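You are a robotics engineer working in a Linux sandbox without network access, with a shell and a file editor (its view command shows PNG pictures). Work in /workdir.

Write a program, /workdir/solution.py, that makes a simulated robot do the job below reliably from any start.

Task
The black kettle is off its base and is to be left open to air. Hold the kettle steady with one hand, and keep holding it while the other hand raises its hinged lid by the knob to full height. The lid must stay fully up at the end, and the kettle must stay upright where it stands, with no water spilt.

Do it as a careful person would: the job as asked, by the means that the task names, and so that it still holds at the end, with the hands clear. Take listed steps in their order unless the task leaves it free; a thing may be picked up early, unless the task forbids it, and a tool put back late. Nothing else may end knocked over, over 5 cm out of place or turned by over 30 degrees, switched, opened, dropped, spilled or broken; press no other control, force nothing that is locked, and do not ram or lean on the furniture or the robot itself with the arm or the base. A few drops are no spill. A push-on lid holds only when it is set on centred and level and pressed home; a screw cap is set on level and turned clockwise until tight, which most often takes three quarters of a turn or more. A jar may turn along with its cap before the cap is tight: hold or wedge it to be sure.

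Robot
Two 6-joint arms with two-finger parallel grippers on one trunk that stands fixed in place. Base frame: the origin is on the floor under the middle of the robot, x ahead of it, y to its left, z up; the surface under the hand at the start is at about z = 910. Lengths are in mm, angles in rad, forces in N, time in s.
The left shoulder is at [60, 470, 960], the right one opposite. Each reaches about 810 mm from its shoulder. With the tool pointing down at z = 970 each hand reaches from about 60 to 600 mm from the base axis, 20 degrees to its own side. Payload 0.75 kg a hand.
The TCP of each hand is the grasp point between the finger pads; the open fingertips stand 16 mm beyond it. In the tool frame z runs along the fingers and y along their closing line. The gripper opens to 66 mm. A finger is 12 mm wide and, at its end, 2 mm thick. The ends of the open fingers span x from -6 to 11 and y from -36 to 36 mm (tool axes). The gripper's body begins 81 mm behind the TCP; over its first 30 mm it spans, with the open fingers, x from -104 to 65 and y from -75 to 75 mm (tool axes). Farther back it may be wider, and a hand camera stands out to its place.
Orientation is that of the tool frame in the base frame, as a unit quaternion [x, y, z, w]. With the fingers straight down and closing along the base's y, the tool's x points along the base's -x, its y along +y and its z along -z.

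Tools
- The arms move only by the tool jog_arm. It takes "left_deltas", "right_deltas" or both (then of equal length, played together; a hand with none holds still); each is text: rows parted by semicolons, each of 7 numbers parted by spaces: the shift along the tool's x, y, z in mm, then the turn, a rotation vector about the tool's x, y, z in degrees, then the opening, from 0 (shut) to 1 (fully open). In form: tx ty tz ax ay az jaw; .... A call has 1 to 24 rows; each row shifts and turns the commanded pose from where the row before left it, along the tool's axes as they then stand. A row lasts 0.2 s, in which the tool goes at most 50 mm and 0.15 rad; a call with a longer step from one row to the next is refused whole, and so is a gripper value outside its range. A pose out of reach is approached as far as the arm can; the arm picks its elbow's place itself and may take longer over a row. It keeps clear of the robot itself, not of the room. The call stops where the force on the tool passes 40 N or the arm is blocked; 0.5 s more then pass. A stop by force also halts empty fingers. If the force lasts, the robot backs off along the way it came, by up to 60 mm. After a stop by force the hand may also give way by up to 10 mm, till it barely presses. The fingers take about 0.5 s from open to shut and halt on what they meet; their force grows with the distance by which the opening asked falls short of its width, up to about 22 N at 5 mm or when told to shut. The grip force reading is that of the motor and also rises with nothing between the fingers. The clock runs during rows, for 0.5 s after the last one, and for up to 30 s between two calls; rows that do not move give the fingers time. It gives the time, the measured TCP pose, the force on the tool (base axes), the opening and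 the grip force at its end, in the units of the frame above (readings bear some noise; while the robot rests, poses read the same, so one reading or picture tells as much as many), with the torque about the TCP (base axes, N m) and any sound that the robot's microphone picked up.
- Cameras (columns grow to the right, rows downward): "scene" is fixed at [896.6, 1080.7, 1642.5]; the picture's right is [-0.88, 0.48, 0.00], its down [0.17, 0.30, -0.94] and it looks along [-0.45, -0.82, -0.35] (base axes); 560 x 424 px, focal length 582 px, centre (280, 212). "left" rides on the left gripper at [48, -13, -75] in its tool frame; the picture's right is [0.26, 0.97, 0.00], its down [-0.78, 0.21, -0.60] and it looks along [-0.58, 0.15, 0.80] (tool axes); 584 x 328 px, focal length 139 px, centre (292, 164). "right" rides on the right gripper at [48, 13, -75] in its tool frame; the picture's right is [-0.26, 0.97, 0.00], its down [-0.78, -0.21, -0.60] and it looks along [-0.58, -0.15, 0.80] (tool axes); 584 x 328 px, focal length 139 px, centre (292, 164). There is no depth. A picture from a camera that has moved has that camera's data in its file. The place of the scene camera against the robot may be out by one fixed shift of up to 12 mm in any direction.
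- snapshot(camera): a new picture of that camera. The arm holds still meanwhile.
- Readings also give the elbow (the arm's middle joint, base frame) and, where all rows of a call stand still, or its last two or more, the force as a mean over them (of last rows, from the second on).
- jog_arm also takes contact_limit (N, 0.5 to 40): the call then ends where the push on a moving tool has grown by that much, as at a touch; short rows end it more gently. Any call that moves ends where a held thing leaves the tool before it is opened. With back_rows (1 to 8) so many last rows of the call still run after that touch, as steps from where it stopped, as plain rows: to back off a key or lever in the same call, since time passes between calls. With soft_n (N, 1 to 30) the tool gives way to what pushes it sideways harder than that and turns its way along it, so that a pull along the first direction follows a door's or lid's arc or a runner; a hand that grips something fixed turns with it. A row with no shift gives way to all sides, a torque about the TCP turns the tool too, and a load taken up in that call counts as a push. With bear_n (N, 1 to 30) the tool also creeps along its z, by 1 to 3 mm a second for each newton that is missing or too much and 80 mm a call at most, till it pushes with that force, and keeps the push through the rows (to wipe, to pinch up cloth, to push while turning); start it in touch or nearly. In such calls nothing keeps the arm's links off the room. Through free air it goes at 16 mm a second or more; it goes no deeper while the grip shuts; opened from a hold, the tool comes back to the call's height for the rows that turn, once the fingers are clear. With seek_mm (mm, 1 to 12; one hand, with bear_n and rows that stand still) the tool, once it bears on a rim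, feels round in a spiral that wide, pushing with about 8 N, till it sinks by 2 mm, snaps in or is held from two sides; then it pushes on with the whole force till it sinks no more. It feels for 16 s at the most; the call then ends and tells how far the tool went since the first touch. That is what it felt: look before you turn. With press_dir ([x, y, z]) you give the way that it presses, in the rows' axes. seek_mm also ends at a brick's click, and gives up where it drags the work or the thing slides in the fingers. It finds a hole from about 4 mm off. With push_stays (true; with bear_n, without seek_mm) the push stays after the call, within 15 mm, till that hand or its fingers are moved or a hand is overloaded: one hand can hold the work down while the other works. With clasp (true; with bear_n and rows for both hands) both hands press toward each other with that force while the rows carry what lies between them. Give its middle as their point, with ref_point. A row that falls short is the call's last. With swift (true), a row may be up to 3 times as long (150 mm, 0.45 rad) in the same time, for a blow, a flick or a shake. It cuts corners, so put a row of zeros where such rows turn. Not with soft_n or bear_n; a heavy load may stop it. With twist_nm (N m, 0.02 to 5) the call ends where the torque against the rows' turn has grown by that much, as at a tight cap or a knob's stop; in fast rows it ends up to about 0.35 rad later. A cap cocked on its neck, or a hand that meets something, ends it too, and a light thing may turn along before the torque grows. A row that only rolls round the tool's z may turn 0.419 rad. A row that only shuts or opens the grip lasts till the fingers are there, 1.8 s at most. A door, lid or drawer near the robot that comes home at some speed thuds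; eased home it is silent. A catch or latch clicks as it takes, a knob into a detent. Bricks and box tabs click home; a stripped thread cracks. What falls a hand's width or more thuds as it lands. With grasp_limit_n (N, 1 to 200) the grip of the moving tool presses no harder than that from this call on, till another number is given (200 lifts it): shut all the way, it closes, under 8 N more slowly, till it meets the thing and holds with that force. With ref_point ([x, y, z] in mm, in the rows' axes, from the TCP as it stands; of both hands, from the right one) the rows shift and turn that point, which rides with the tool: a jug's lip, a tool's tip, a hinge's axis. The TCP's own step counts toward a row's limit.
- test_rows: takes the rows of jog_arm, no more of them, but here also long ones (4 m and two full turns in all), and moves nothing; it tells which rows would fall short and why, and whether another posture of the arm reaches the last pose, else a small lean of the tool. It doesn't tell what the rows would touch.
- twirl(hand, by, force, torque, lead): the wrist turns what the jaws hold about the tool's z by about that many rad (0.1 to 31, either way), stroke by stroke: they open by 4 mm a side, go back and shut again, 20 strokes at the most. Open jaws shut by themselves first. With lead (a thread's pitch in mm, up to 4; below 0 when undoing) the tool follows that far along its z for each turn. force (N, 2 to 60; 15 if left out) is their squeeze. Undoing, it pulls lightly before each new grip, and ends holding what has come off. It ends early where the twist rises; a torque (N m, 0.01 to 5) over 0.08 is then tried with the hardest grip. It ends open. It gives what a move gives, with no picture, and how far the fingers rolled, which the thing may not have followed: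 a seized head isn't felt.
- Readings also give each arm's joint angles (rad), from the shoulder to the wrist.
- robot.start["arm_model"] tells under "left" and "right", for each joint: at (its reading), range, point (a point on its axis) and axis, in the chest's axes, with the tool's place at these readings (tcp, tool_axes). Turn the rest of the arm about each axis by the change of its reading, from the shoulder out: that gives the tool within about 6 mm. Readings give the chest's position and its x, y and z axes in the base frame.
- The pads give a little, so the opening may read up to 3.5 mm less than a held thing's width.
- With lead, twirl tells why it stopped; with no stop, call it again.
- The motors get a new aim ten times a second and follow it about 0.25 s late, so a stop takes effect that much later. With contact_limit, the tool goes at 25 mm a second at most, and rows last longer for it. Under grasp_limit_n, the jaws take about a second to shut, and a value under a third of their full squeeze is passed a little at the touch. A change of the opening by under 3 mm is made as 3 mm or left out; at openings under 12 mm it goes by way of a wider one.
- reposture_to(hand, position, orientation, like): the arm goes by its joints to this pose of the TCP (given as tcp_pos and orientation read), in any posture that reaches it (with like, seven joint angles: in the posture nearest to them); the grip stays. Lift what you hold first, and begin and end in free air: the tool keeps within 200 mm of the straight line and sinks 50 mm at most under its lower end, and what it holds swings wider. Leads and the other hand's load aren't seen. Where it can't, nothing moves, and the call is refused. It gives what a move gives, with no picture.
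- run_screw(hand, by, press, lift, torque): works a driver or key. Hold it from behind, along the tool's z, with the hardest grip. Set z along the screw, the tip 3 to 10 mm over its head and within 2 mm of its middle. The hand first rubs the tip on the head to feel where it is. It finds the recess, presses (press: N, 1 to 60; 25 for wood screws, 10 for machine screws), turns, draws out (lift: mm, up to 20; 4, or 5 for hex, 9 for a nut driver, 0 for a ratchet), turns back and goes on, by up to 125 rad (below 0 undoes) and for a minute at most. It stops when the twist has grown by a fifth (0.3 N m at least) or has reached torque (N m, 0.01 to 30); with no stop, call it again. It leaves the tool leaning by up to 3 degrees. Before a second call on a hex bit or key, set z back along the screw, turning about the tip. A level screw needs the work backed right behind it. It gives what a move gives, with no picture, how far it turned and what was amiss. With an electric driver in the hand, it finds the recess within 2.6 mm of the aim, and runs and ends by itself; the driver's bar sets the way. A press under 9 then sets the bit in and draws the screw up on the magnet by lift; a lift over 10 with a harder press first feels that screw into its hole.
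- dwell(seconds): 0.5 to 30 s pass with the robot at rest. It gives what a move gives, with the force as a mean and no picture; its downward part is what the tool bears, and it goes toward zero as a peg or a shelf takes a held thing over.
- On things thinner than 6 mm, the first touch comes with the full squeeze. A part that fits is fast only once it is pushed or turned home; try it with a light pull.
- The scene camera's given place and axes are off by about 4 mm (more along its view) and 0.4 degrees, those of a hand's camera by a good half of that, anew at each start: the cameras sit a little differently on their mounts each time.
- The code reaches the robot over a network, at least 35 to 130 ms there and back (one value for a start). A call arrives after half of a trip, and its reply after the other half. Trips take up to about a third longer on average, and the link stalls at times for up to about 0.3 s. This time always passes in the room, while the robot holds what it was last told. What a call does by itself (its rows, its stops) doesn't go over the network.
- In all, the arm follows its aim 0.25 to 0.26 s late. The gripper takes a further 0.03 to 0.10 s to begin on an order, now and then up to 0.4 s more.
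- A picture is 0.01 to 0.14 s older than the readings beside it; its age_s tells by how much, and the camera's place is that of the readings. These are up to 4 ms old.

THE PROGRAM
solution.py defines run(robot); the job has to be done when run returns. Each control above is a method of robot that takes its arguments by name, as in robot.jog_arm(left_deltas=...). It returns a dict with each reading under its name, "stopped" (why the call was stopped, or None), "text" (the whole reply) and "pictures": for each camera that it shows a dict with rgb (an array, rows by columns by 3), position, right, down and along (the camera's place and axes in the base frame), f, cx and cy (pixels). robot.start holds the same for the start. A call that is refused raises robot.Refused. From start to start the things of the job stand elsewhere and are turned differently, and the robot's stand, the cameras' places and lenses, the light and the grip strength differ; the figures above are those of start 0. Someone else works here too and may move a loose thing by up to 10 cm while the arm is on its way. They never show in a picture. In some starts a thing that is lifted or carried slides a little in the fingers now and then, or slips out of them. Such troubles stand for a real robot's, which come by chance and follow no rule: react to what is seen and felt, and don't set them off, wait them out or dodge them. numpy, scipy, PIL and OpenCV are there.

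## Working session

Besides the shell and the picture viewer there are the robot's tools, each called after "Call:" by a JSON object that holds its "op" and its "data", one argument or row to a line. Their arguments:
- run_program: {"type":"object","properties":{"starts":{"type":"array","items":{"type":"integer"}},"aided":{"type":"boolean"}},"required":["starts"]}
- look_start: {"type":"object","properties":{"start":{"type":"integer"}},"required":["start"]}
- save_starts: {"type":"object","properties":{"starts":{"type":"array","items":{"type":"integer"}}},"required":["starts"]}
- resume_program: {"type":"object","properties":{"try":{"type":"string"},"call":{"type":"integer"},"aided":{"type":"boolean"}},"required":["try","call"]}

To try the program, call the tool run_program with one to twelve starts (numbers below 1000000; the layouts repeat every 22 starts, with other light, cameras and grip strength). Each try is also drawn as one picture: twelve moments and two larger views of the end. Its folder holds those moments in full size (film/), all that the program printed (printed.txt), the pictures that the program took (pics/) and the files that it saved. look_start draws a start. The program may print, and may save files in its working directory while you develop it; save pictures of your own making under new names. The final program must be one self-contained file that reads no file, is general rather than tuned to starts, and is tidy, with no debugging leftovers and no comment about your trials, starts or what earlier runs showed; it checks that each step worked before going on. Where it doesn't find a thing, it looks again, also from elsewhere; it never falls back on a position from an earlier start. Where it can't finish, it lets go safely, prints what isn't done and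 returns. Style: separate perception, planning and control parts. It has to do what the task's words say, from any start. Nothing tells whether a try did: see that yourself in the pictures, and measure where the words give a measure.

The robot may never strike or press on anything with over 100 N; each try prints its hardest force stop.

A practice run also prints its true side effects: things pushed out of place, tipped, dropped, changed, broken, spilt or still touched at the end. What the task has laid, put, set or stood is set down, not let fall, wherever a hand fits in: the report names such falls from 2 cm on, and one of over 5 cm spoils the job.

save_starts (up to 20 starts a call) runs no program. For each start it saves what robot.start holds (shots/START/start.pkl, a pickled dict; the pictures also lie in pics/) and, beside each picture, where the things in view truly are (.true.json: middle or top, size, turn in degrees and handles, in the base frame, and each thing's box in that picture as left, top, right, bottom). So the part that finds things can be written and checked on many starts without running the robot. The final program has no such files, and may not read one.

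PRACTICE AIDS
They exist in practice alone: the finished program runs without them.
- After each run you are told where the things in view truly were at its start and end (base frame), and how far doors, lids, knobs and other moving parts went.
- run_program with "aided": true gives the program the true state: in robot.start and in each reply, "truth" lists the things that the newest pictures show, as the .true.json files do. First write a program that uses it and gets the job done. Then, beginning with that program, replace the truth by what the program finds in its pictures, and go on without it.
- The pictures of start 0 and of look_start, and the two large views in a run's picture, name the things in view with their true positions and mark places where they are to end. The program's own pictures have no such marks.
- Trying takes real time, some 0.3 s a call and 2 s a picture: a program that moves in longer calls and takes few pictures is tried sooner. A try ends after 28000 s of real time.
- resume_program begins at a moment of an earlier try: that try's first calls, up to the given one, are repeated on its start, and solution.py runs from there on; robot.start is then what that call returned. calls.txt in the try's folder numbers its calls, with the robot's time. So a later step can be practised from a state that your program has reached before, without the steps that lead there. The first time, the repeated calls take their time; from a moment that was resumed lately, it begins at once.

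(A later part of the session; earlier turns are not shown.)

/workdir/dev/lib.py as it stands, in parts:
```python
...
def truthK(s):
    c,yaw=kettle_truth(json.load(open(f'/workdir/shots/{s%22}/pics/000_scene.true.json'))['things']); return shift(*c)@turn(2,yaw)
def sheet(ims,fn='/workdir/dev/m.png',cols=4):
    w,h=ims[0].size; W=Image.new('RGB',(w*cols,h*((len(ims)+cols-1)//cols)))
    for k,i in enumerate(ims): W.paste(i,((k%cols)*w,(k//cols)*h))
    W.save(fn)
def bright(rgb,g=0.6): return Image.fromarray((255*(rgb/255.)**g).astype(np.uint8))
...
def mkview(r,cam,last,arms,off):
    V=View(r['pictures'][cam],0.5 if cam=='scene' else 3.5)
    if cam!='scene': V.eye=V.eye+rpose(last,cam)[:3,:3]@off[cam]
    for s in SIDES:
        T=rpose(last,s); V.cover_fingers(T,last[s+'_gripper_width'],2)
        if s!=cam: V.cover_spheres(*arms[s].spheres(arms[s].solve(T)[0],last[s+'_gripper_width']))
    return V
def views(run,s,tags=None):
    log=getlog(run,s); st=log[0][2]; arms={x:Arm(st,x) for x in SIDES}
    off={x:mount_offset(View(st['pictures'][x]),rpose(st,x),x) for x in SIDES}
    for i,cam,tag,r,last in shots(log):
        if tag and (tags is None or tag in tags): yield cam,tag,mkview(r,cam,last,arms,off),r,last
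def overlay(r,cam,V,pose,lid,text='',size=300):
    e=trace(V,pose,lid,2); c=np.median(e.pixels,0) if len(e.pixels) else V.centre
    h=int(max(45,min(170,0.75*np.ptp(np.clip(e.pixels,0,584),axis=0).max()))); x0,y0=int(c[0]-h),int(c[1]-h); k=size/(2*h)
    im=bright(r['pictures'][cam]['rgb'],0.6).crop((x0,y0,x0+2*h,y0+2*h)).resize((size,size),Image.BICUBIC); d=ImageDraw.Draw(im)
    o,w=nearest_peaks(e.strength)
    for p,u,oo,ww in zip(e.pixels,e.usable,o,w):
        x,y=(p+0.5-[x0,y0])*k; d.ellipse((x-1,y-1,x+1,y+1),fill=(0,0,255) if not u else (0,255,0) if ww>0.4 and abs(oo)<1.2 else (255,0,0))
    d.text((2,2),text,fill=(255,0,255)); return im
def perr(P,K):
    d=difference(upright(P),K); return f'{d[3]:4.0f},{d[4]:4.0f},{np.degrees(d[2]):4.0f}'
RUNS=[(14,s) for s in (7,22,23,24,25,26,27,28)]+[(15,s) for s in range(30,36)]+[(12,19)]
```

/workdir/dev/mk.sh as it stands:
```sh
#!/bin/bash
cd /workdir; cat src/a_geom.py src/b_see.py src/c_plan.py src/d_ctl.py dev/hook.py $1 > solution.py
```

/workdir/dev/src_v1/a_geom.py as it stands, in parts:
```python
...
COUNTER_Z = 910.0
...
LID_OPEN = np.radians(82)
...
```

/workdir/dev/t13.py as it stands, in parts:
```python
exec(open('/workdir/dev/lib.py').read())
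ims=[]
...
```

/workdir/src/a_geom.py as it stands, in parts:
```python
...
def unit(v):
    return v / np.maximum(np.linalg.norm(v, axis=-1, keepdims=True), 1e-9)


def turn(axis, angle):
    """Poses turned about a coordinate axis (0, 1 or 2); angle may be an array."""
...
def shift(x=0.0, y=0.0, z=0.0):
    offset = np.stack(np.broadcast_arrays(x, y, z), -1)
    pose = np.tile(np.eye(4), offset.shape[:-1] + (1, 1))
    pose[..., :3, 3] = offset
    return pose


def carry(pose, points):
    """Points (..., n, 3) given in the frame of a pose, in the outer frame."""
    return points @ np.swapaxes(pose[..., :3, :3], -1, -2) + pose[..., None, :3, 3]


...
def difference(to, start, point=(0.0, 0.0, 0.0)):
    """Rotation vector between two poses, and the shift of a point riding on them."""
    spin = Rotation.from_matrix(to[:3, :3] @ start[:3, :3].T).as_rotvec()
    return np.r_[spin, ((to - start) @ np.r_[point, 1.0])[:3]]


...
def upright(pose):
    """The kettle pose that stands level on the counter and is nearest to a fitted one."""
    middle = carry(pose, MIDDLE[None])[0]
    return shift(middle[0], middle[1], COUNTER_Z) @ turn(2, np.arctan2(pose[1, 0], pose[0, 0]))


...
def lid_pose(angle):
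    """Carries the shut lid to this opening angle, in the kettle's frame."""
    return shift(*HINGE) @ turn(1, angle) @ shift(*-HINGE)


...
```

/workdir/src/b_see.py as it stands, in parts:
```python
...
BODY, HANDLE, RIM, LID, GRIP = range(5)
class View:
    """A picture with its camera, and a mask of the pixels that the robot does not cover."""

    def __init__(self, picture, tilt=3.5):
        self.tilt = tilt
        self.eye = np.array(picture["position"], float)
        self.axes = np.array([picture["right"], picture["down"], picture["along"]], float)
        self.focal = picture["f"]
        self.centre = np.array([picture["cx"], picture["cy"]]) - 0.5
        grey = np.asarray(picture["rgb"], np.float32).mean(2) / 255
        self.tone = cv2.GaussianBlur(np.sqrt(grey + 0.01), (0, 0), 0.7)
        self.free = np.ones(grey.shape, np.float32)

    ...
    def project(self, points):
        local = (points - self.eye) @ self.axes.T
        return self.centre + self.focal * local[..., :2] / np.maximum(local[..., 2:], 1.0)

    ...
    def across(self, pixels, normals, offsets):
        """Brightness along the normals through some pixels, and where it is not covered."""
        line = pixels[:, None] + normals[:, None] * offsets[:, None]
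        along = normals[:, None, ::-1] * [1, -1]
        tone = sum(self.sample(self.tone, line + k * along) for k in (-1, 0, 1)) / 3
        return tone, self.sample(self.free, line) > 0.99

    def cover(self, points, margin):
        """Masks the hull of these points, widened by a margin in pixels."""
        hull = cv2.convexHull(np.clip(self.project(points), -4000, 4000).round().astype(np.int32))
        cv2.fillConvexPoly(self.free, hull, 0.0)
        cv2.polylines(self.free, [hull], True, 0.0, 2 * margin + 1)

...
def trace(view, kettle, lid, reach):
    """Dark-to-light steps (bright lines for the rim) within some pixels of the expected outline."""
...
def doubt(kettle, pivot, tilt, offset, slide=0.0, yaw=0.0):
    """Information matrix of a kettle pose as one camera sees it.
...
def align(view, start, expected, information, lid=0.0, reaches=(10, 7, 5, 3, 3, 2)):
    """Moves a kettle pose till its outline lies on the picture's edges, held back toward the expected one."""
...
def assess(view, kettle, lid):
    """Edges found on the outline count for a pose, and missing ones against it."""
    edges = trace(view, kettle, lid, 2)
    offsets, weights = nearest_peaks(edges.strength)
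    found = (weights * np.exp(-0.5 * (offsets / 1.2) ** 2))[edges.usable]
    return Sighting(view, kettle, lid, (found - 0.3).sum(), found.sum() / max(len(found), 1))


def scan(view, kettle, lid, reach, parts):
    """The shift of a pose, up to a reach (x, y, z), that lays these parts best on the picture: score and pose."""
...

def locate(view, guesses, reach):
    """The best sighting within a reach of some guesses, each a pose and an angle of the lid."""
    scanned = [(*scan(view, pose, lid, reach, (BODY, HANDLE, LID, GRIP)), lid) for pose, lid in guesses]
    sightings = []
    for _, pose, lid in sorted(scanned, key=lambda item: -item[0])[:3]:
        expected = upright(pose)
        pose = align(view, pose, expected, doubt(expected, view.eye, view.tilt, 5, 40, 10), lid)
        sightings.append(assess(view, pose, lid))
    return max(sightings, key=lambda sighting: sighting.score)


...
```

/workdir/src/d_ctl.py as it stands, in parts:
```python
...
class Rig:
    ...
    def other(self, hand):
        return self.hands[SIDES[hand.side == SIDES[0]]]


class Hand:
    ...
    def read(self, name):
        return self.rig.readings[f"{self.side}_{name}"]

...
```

View /workdir/dev/m.png

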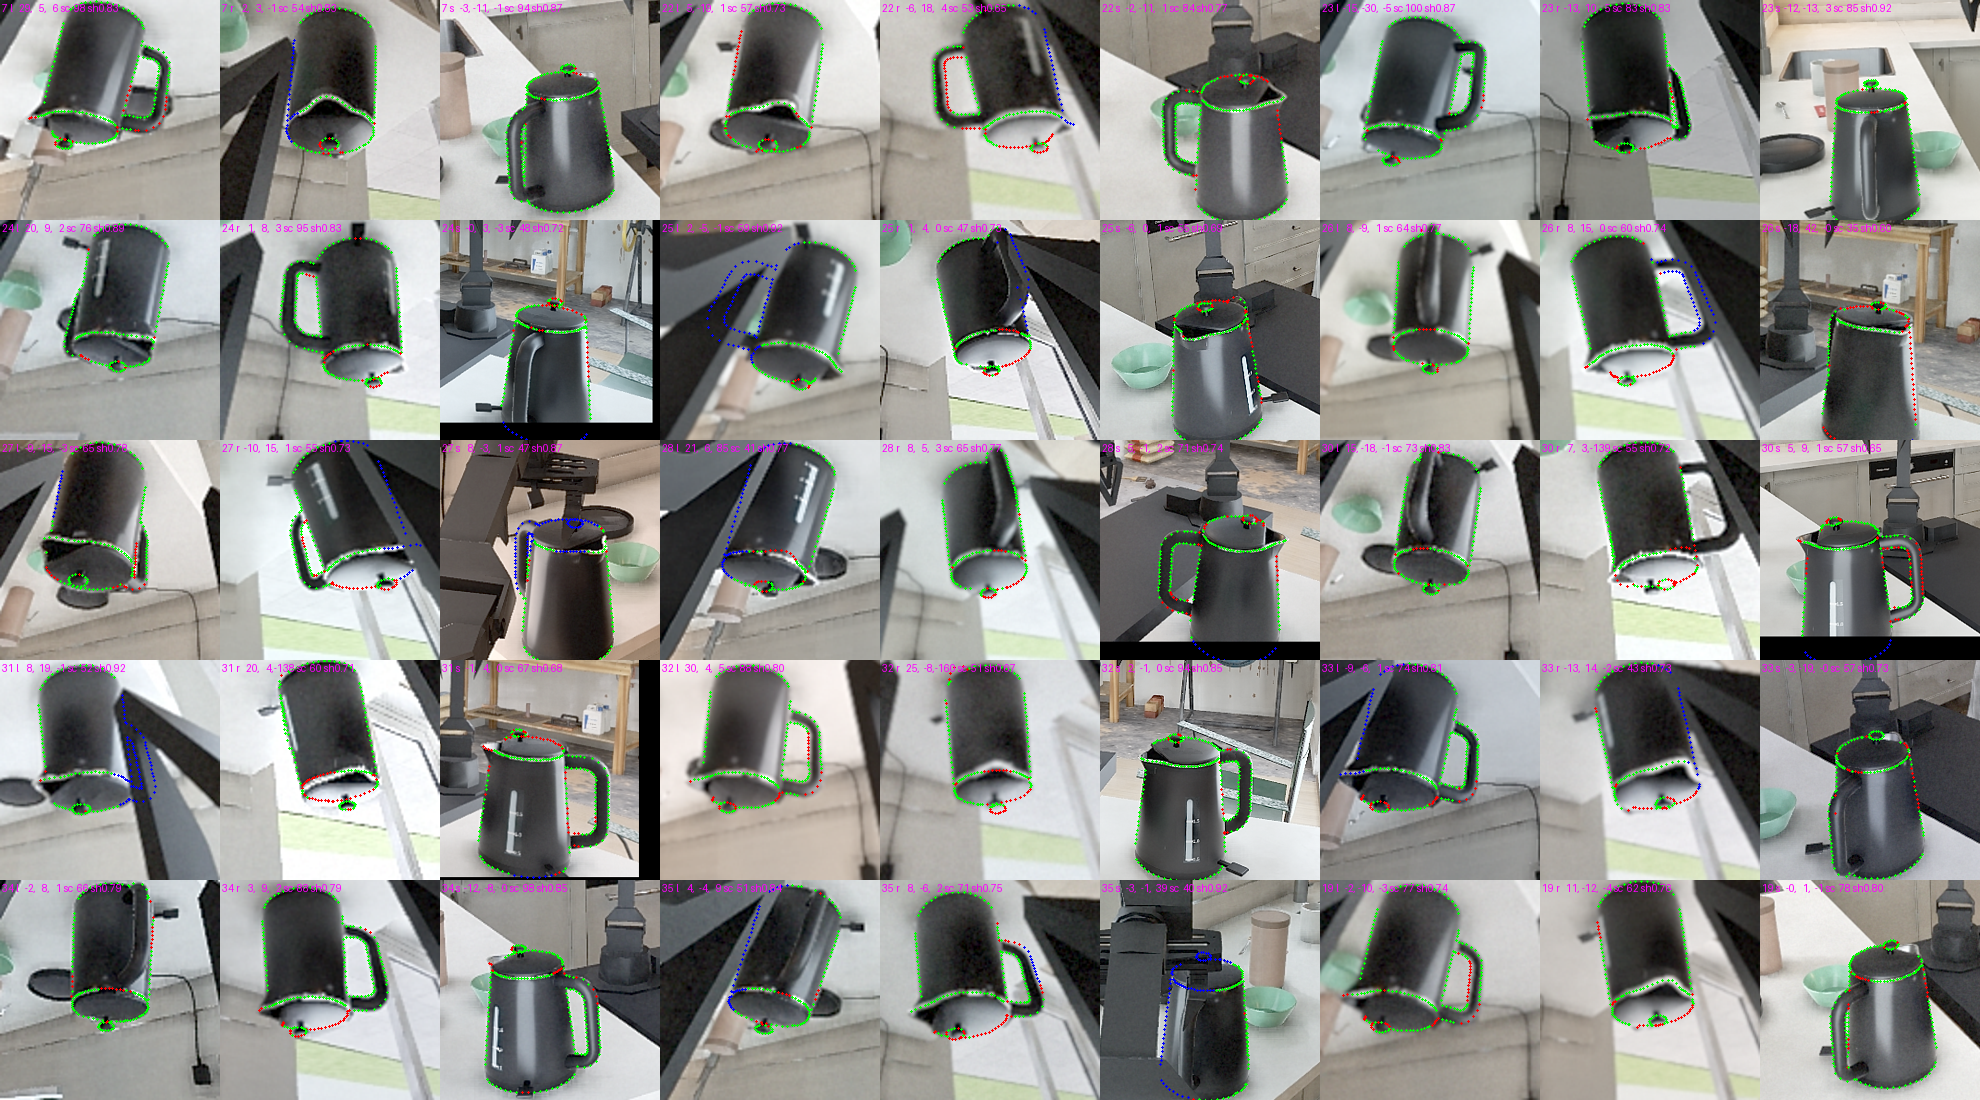

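```bash
cd /workdir && python - <<'EOF'
s=open('src/b_see.py').read()
s=s.replace('''    def __init__(self, picture, tilt=3.5):
        self.tilt = tilt
''','''    def __init__(self, picture, tilt=3.5, offset=5.0):
        self.tilt, self.offset = tilt, offset
''')
s=s.replace('''    """A picture with its camera, and a mask of the pixels that the robot does not cover."""''','''    """A picture with its camera, and a mask of the pixels that the robot does not cover.

    The camera's pose is in doubt by a tilt (degrees) and an offset.
    """''')
i=s.index('def locate(')
s=s[:i]+'''def fit(view, pose, lid, reaches):
    """The sighting nearest to a pose, for a kettle that stands on the counter."""
    expected = upright(pose)
    information = doubt(expected, view.eye, view.tilt, view.offset, slide=40, yaw=10)
    return assess(view, align(view, pose, expected, information, lid, reaches), lid)


def locate(view, guesses, lids, reach):
    """The best sighting within a reach of some poses, with the lid at one of some angles."""
    scanned = [(*scan(view, pose, lid, (reach,) * 3, (BODY, HANDLE, LID, GRIP)), lid)
               for pose, lid in product(guesses, lids)]
    return best_of(fit(view, pose, lid, (10, 7, 5, 3, 3, 2))
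                   for _, pose, lid in sorted(scanned, key=lambda item: -item[0])[:3])


def best_of(sightings):
    return max(sightings, key=lambda sighting: sighting.score)


def search(view, lids):
    """Looks for the kettle all over the counter before the robot; gives a sighting for each way it may be turned."""
    cells = [scan(view, shift(x, y, COUNTER_Z), 0.0, (50, 50, 15 + 5 * view.tilt), (BODY, LID))
             for x, y in product(range(250, 651, 100), range(-300, 301, 100))]
    places = []
    for _, pose in sorted(cells, key=lambda cell: -cell[0]):
        if all(np.linalg.norm(pose[:3, 3] - place[:3, 3]) > 60 for place in places):
            places.append(pose)
    turns = turn(2, np.radians(range(0, 360, 15)))
    found = best_of(locate(view, place @ turns, lids, 12) for place in places[:3])
    return [fit(view, pose, lid, (5, 3, 2)) for pose, lid in product(found.pose @ turns, lids)]


def apart(first, second):
    """How far two kettle poses lie from each other on the counter, and by how many degrees."""
    change = difference(upright(first), upright(second))
    return np.linalg.norm(change[3:]), np.degrees(abs(change[2]))


def agree(first, second):
    distance, angle = apart(first.pose, second.pose)
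    return distance < 70 and angle < 16 and first.lid == second.lid


def vote(searches):
    """The sightings, one a picture at most, that agree best on the kettle; none if the pictures leave it open."""
    def backers(sighting):
        groups = ([other for other in found if other.score > 15 and agree(other, sighting)] for found in searches)
        return [best_of(group) for group in groups if group]

    def total(group):
        return sum(sighting.score for sighting in group)

    leaders = [s for found in searches for s in sorted(found, key=lambda s: -s.score)[:8]]
    groups = sorted(map(backers, leaders), key=total, reverse=True)
    if len(groups[0]) < 2:
        return []
    leader = best_of(groups[0])
    rivals = [group for group in groups if group and not any(agree(other, leader) for other in group)]
    print('   vote',round(total(groups[0])),round(max(map(total, rivals), default=0)),len(groups[0]),end=' ')
    return groups[0] if total(groups[0]) > max(map(total, rivals), default=0) + 10 else []


def mean_pose(sightings):
    """The upright pose in the middle of some sightings."""
    return upright(np.average([upright(s.pose) for s in sightings], axis=0, weights=[s.score for s in sightings]))


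def lid_angle(sightings):
    """The angle of the lid that fits some sightings best."""
    angles = np.radians(np.arange(0, 91, 2))
    return angles[np.argmax([sum(assess(s.view, s.pose, angle).score for s in sightings) for angle in angles])]


'''
open('src/b_see.py','w').write(s)
s=open('dev/lib.py').read()
s=s.replace("V=View(r['pictures'][cam],0.5 if cam=='scene' else 3.5)","V=View(r['pictures'][cam],0.5,8) if cam=='scene' else View(r['pictures'][cam])")
open('dev/lib.py','w').write(s)
EOF
cat > dev/t14.py <<'EOF'
exec(open('/workdir/dev/lib.py').read())
tag=sys.argv[1]; lids=(0.,) if tag=='survey' else (0.,LID_OPEN); ims=[]
for run,s in RUNS:
    K=truthK(s); out=[]; SS=[]; t=time.time()
    vs=list(views(run,s,(tag,)))
    if not vs: continue
    for cam,_,V,r,last in vs:
        SS.append(search(V,lids)); S=best_of(SS[-1]); out.append(f'{cam[0]} {perr(S.pose,K)} {S.score:4.0f} {np.degrees(S.lid):2.0f}')
        T=r['truth']; T=T if isinstance(T,list) else T['things']
        for x in T:
            if x['name']=='kettle lid': tl=x['now']
        ims.append(overlay(r,cam,V,S.pose,S.lid,f'{s} '+out[-1],220))
    print(f'{s:3}',' | '.join(out),end=''); g=vote(SS)
    if g: print(perr(mean_pose(g),K),'lid',round(np.degrees(lid_angle(g))),[round(np.degrees(lid_angle([x]))) for x in g],'true',tl,f'{time.time()-t:.0f}s')
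    else: print('NONE')
sheet(ims,cols=9)
EOF
python dev/t14.py survey; python dev/t14.py end
```

```text
  7 l   29,   5,   6   97  0 | r    2,   3,  -2   54  0 | s   -3, -11,  -1   94  0   vote 245 172 3   11,  -2,   2 lid 0 [0, 0, 0] true -0.0 5s
 22 l    4, -18,  -0   58  0 | r   -6,  18,   4   54  0 | s   -1, -10,   1   83  0   vote 195 128 3   -1,  -5,   2 lid 0 [0, 4, 2] true -0.0 4s
 23 l  -15, -31,  -5   99  0 | r  -14,  10,   5   83  0 | s  -12, -13,   2   87  0   vote 268 204 3  -14, -12,   0 lid 0 [0, 0, 0] true -0.0 4s
 24 l   20,   9,   2   76  0 | r    1,   8,   3   96  0 | s   -1,   4,  16   47  0   vote 219 160 3    7,   7,   5 lid 0 [0, 0, 0] true -0.0 4s
 25 l    2,  -6,   0   58  0 | r    2,   4,  14   47  0 | s   -6,   0,   1   54  0   vote 159 131 3   -1,  -1,   4 lid 0 [0, 0, 0] true -0.0 4s
 26 l    8,  -9,   1   64  0 | r    7,  14,   4   61  0 | s  -22,  51,  -0   37  0   vote 161 124 3    1,  13,   2 lid 0 [0, 0, 14] true -0.0 5s
 27 l   -9, -15,  -3   65  0 | r  -13,  10,   2   54  0 | s    8,  -3,   0   46  0   vote 166 126 3   -6,  -4,  -0 lid 2 [2, 0, 0] true -0.0 5s
 28 l   20,   8,   5   51  0 | r    8,   5,   3   65  0 | s    5,  -2,   1   72  0   vote 188 122 3   10,   3,   3 lid 0 [0, 0, 0] true -0.0 5s
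 30 l   15, -18,  -1   73  0 | r    7,   2,   3   72  0 | s    6,  10,   1   56  0   vote 201 168 3   10,  -3,   1 lid 0 [0, 6, 0] true -0.0 5s
 31 l    8,  19,   3   53  0 | r   12,  -5,  -2   66  0 | s   -1,   5,   1   66  0   vote 186 134 3    6,   5,   0 lid 0 [0, 0, 20] true -0.0 4s
 32 l   29,   4,   6   88  0 | r   24,  -9,  -5   66  0 | s    2,  -2,   0   94  0   vote 248 164 3   18,  -2,   1 lid 0 [0, 0, 0] true -0.0 5s
 33 l   -9,  -6,   1   74  0 | r  -13,  14,  -2   43  0 | s   -3, -19,  -0   58  0   vote 175 97 3   -8,  -5,  -0 lid 0 [0, 0, 0] true -0.0 5s
 34 l   -2,   8,   1   66  0 | r    3,   9,   2   88  0 | s  -12,  -8,   0   98  0   vote 252 181 3   -4,   2,   1 lid 0 [0, 0, 0] true -0.0 4s
 35 l    6,  -5,  -2   52  0 | r    8,  -6,   2   71  0 | s   -3,  -1,  39   40  0   vote 157 129 3    5,  -5,   5 lid 0 [0, 0, 0] true -0.0 5s
 19 l   -2, -10,  -4   76  0 | r   11, -12,  -4   62  0 | s   -0,   1,  -0   78  0   vote 215 142 3    3,  -7,  -3 lid 0 [0, 0, 0] true -0.0 4s
  7 l   20,   8,   5   92 82 | r   16,  10,   4   70  0 | s    1,  -4,   1   82 82   vote 232 210 3   11,   3,   2 lid 84 [82, 90, 84] true 81.9 6s
 22 l    1, -13,   7   67  0 | r  -19,  25,   7   77 82 | s  -12,   1,   4   82  0   vote 212 197 3  -12,   8,   4 lid 82 [80, 82, 84] true 81.8 6s
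 23 l  -22, -20,   2   83  0 | r  -27,   9,  13   51  0 | s  -18,  -3,   5   76  0   vote 210 161 3  -22,  -7,   6 lid 2 [2, 2, 2] true 2.9 6s
 24 l   26,   5,-158   67  0 | r    0,   7,   2   96 82 | s    2,   2,  -2   54 82   vote 205 166 3    7,   6,  -2 lid 82 [0, 82, 82] true 81.8 6s
 25 l    1,  -2,  -3   78 82 | r   -1,   5,   1   70 82 | s  -11,  -7,   2   49  0   vote 196 164 3   -2,   1,  -1 lid 82 [82, 84, 88] true 81.8 6s
 26 l    3, -11,   2   59 82 | r    7,   7,   3   79 82 | s    1,   4,  -1   46 82   vote 184 151 3    4,   1,   2 lid 84 [84, 82, 86] true 81.9 6s
 27 l   -9, -26,   0   86  0 | r   -9,   5,   4   83 82 | s    8,  -8,   1   39  0   vote 201 199 3 NONE
 28 l   21,  10,   2   89 82 | r    7,   9,   4   61 82 | s    5,   0,   2   77 82   vote 227 191 3   12,   6,   2 lid 82 [82, 82, 84] true 81.8 6s
 30 l   17, -13,   0   74  0 | r   11,   0,   4   70  0 | s   11,  12,   3   51  0   vote 194 162 3   13,  -2,   2 lid 2 [0, 2, 2] true 2.9 6s
 31 l    6,  17,   1   84  0 | r    6,  -6,  -5   66  0 | s   -1,   6,  -2   75  0   vote 225 170 3    3,   7,  -2 lid 0 [2, 0, 0] true 2.9 6s
 32 l   27,  -2,   6   84 82 | r   30,  -3,  -2   71  0 | s    1,  -2,   0   79 82   vote 222 217 3 NONE
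 33 l   -7,  -2,   4   95 82 | r   -4,  29,   8   55  0 | s    3, -15,   4   60 82   vote 201 172 3   -5,  -2,   2 lid 82 [82, 86, 84] true 81.9 6s
 34 l   -6,  10,   3   53 82 | r   -2,   7,   1   76 82 | s  -10,   0,   1   94 82   vote 223 186 3   -6,   5,   1 lid 82 [70, 82, 84] true 81.9 6s
 35 l    7,  -3,   1   56 82 | r    8,  -5,  -2   79 82 | s   -0,  -5,  40   21  0   vote 135 128 2 NONE
 19 l   -3,  -6,  -1   89 82 | r   19,   0,   0   60  0 | s    3,   9,   1   68 82   vote 204 179 3    3,  -2,  -0 lid 82 [82, 90, 82] true 81.9 6s
```

View /workdir/dev/m.png

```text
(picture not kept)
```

```bash
cd /workdir && cat > dev/t15.py <<'EOF'
exec(open('/workdir/dev/lib.py').read())
ims=[]
for run,s,c,tg in ((14,25,'right','end'),(14,28,'right','end'),(14,24,'scene','end'),(15,33,'scene','end'),(14,7,'right','end'),(14,22,'left','back'),(15,34,'scene','end'),(14,7,'right','back')):
    K=truthK(s)
    for cam,tag,V,r,last in views(run,s,(tg,)):
        if cam==c:
            S=locate(V,[K],(LID_OPEN,),40)
            e=trace(V,S.pose,LID_OPEN,2); ce=V.project(carry(S.pose,np.array([[30,0,235.]])))[0]
            h=int(95*V.focal/np.linalg.norm(carry(S.pose,np.array([[30,0,235.]]))[0]-V.eye)*1.15); x0,y0=int(ce[0]-h),int(ce[1]-h); k=480/(2*h)
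            im=bright(r['pictures'][cam]['rgb'],0.45).crop((x0,y0,x0+2*h,y0+2*h)).resize((480,480),Image.BICUBIC); d=ImageDraw.Draw(im)
            for p in e.pixels:
                x,y=(p+0.5-[x0,y0])*k; d.ellipse((x-1.5,y-1.5,x+1.5,y+1.5),fill=(255,0,0))
            d.text((2,2),f'{s} {c} {tg}',fill=(255,0,255)); ims.append(im)
sheet(ims,cols=4)
EOF
python dev/t15.py
```

```text
(no output)
```

View /workdir/dev/m.png

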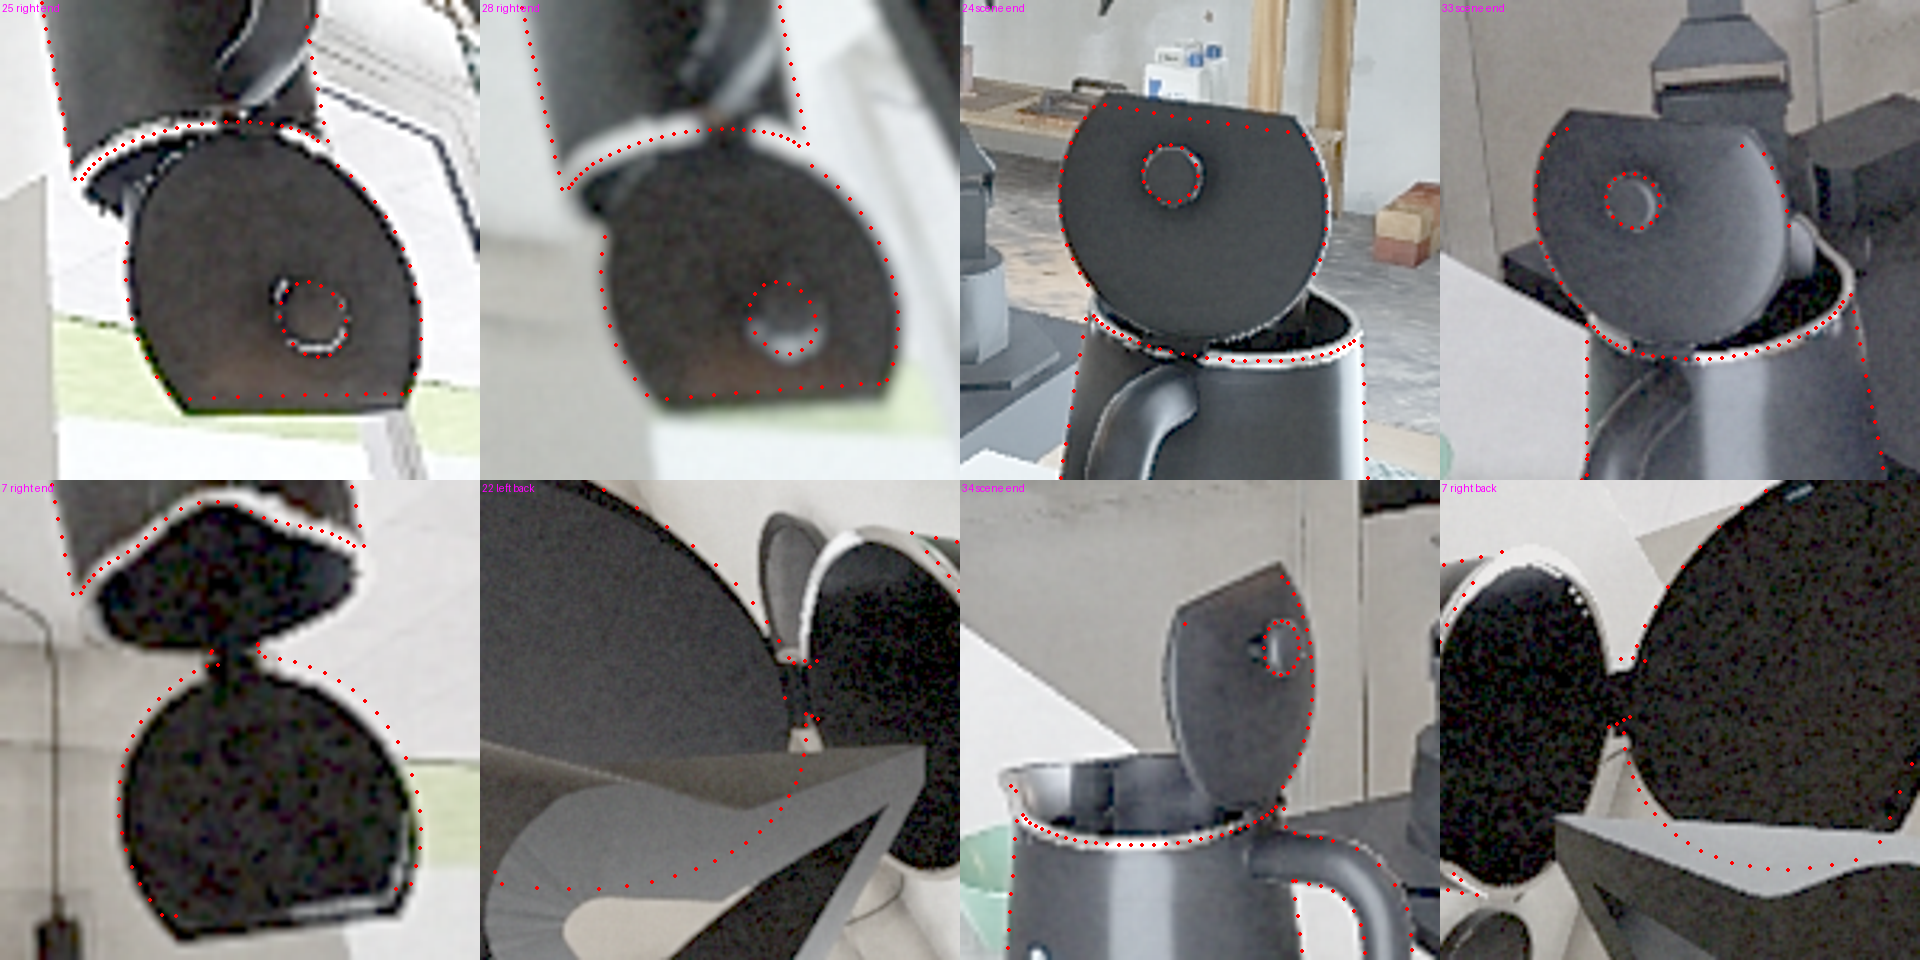

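```bash
cd /workdir && cat > dev/t16.py <<'EOF'
exec(open('/workdir/dev/lib.py').read())
xs=np.arange(-50,-33.9,1.); zs=np.arange(190,211,1.)
A=np.zeros((2,len(zs),len(xs))); ims=[]
def acc(k,V,P,lid,sign):
    for i,z in enumerate(zs):
        for j,x in enumerate(xs):
            pts=np.stack([np.full(9,x),np.linspace(-28,28,9),np.full(9,z)],-1); T=P@lid_pose(lid)
            px=V.project(carry(T,pts)); t=unit(px[-1]-px[0]); n=t[::-1]*[1,-1]
            n*=np.sign(n@(px[4]-V.project(carry(T,np.array([[0,0,203.]])))[0]))
            tone,free=V.across(px,np.tile(n,(9,1)),np.array([-1,1.]))
            A[k,i,j]+=np.sum(np.clip(sign*(tone[:,1]-tone[:,0]),0,0.3)*free.all(1))
for run,s in RUNS:
    K=truthK(s); spout='spout' in open(glob.glob(f'/workdir/runs/{run:03d}_start{s}/printed.txt')[0]).readline()
    holder=open(glob.glob(f'/workdir/runs/{run:03d}_start{s}/printed.txt')[0]).readline().split()[0]
    for cam,tag,V,r,last in views(run,s,('end','b70','b25','b35')):
        if tag=='end' and s not in(23,30,31,32):
            S=locate(V,[K],(LID_OPEN,),40); acc(0,V,S.pose,LID_OPEN,1)
        elif tag!='end' and spout and cam==holder:
            S=locate(V,[K],(0.,),25); acc(1,V,S.pose,0.,-1)
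            if tag=='b70':
                ce=V.project(carry(S.pose,np.array([[-50,0,196.]])))[0]; h=45; x0,y0=int(ce[0]-h),int(ce[1]-h); k=480/(2*h)
                im=bright(r['pictures'][cam]['rgb'],0.4).crop((x0,y0,x0+2*h,y0+2*h)).resize((480,480),Image.BICUBIC); d=ImageDraw.Draw(im)
                for P,c in (([[-43.5,y,196] for y in range(-35,36,10)],(255,0,0)),([[-38,y,205] for y in range(-30,31,10)],(0,255,0)),([[55*np.cos(a),55*np.sin(a),194] for a in np.pi+np.linspace(-.6,.6,9)],(0,0,255))):
                    for p in V.project(carry(S.pose,np.array(P,float))):
                        x,y=(p+0.5-[x0,y0])*k; d.ellipse((x-1.5,y-1.5,x+1.5,y+1.5),fill=c)
                ims.append(im)
np.set_printoptions(precision=0,linewidth=200,formatter={'float':lambda x:f'{x:3.0f}'})
for k in(0,1):
    print('   ',xs)
    for z,row in zip(zs,A[k]): print(int(z),row/A[k].max()*99)
sheet(ims[:8],cols=4)
EOF
python dev/t16.py
```

```text
    [-50 -49 -48 -47 -46 -45 -44 -43 -42 -41 -40 -39 -38 -37 -36 -35 -34]
190 [ 40  40  37  36  36  42  48  54  53  44  33  23  16  12  10   9  10]
191 [ 40  42  40  39  39  43  48  52  53  45  34  25  18  13  11  11  11]
192 [ 40  44  43  42  42  46  48  51  51  44  35  28  21  16  13  12  12]
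193 [ 38  45  46  46  47  49  50  49  48  43  35  29  24  20  16  14  13]
194 [ 37  46  50  51  54  54  52  49  45  40  35  31  27  24  19  16  14]
195 [ 34  44  53  58  60  60  55  50  43  38  35  33  31  28  24  19  17]
196 [ 31  42  53  61  67  67  58  49  40  33  33  33  33  31  27  22  19]
197 [ 29  41  53  65  72  73  62  49  37  30  29  31  32  30  27  23  19]
198 [ 27  39  55  68  78  81  67  49  36  27  26  27  29  28  26  22  18]
199 [ 25  37  54  72  84  88  74  53  36  25  24  25  26  27  24  21  17]
200 [ 23  35  53  73  88  93  83  58  37  25  22  24  24  25  24  21  17]
201 [ 21  33  51  73  91  97  88  65  41  25  20  21  21  22  22  20  17]
202 [ 20  32  49  71  91  99  91  71  46  27  19  19  19  19  19  18  15]
203 [ 19  31  48  69  90  99  92  75  51  31  20  18  18  17  16  16  14]
204 [ 19  30  46  66  86  95  90  76  55  35  22  17  17  17  17  16  15]
205 [ 18  29  44  62  80  89  85  73  56  38  25  19  19  20  19  18  17]
206 [ 18  28  42  57  73  81  79  70  57  41  29  21  19  21  21  20  19]
207 [ 19  28  40  53  67  73  73  67  57  43  31  24  20  20  21  21  19]
208 [ 19  27  37  49  61  67  68  64  57  45  34  26  22  21  21  21  20]
209 [ 19  26  35  46  56  63  64  61  56  47  36  28  23  21  21  25  24]
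210 [ 19  25  32  43  53  59  61  59  55  50  40  33  27  25  25  24  24]
    [-50 -49 -48 -47 -46 -45 -44 -43 -42 -41 -40 -39 -38 -37 -36 -35 -34]
190 [ 34  27  17  14  13  12  11  12  12  13  17  29  48  65  81  89  90]
191 [ 24  16  14  13  12  11  11  11  13  19  32  51  71  84  91  92  84]
192 [ 17  14  13  12  12  12  13  14  20  35  56  75  89  95  92  84  69]
193 [ 14  14  13  11  11  12  14  23  38  61  80  91  95  90  77  64  48]
194 [ 13  11  11  10  11  15  24  40  63  83  94  97  90  75  59  45  36]
195 [ 11  11  10  12  14  24  43  68  88  97  97  87  70  52  40  34  31]
196 [ 10  10  11  15  28  49  73  92  99  96  82  63  48  38  34  31  28]
197 [ 10  13  17  30  51  77  95  99  93  78  59  45  36  32  29  27  27]
198 [ 14  20  33  58  79  98  98  91  73  55  42  35  32  30  28  27  25]
199 [ 23  39  59  83  96  97  86  69  52  41  36  33  29  27  25  24  22]
200 [ 44  63  85  94  92  81  65  49  40  34  31  28  26  24  21  19  18]
201 [ 64  82  92  89  78  60  47  39  34  31  27  24  21  18  17  17  17]
202 [ 81  86  84  73  58  47  39  33  28  24  21  18  16  16  16  17  18]
203 [ 80  79  68  55  45  37  31  27  23  19  17  16  16  17  17  19  20]
204 [ 72  64  54  45  36  30  25  21  18  16  16  17  17  18  19  19  19]
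205 [ 64  55  44  36  29  24  20  17  16  17  17  18  18  19  19  19  19]
206 [ 55  44  34  27  22  19  16  16  17  17  18  19  19  20  19  18  18]
207 [ 43  32  25  20  17  16  17  18  19  20  20  20  20  19  18  18  19]
208 [ 30  24  20  18  17  18  19  20  20  20  20  19  19  18  18  19  19]
209 [ 24  21  19  18  19  20  21  20  20  19  19  19  18  19  19  19  19]
210 [ 21  19  19  19  20  20  19  19  19  19  19  19  19  19  20  20  20]
```

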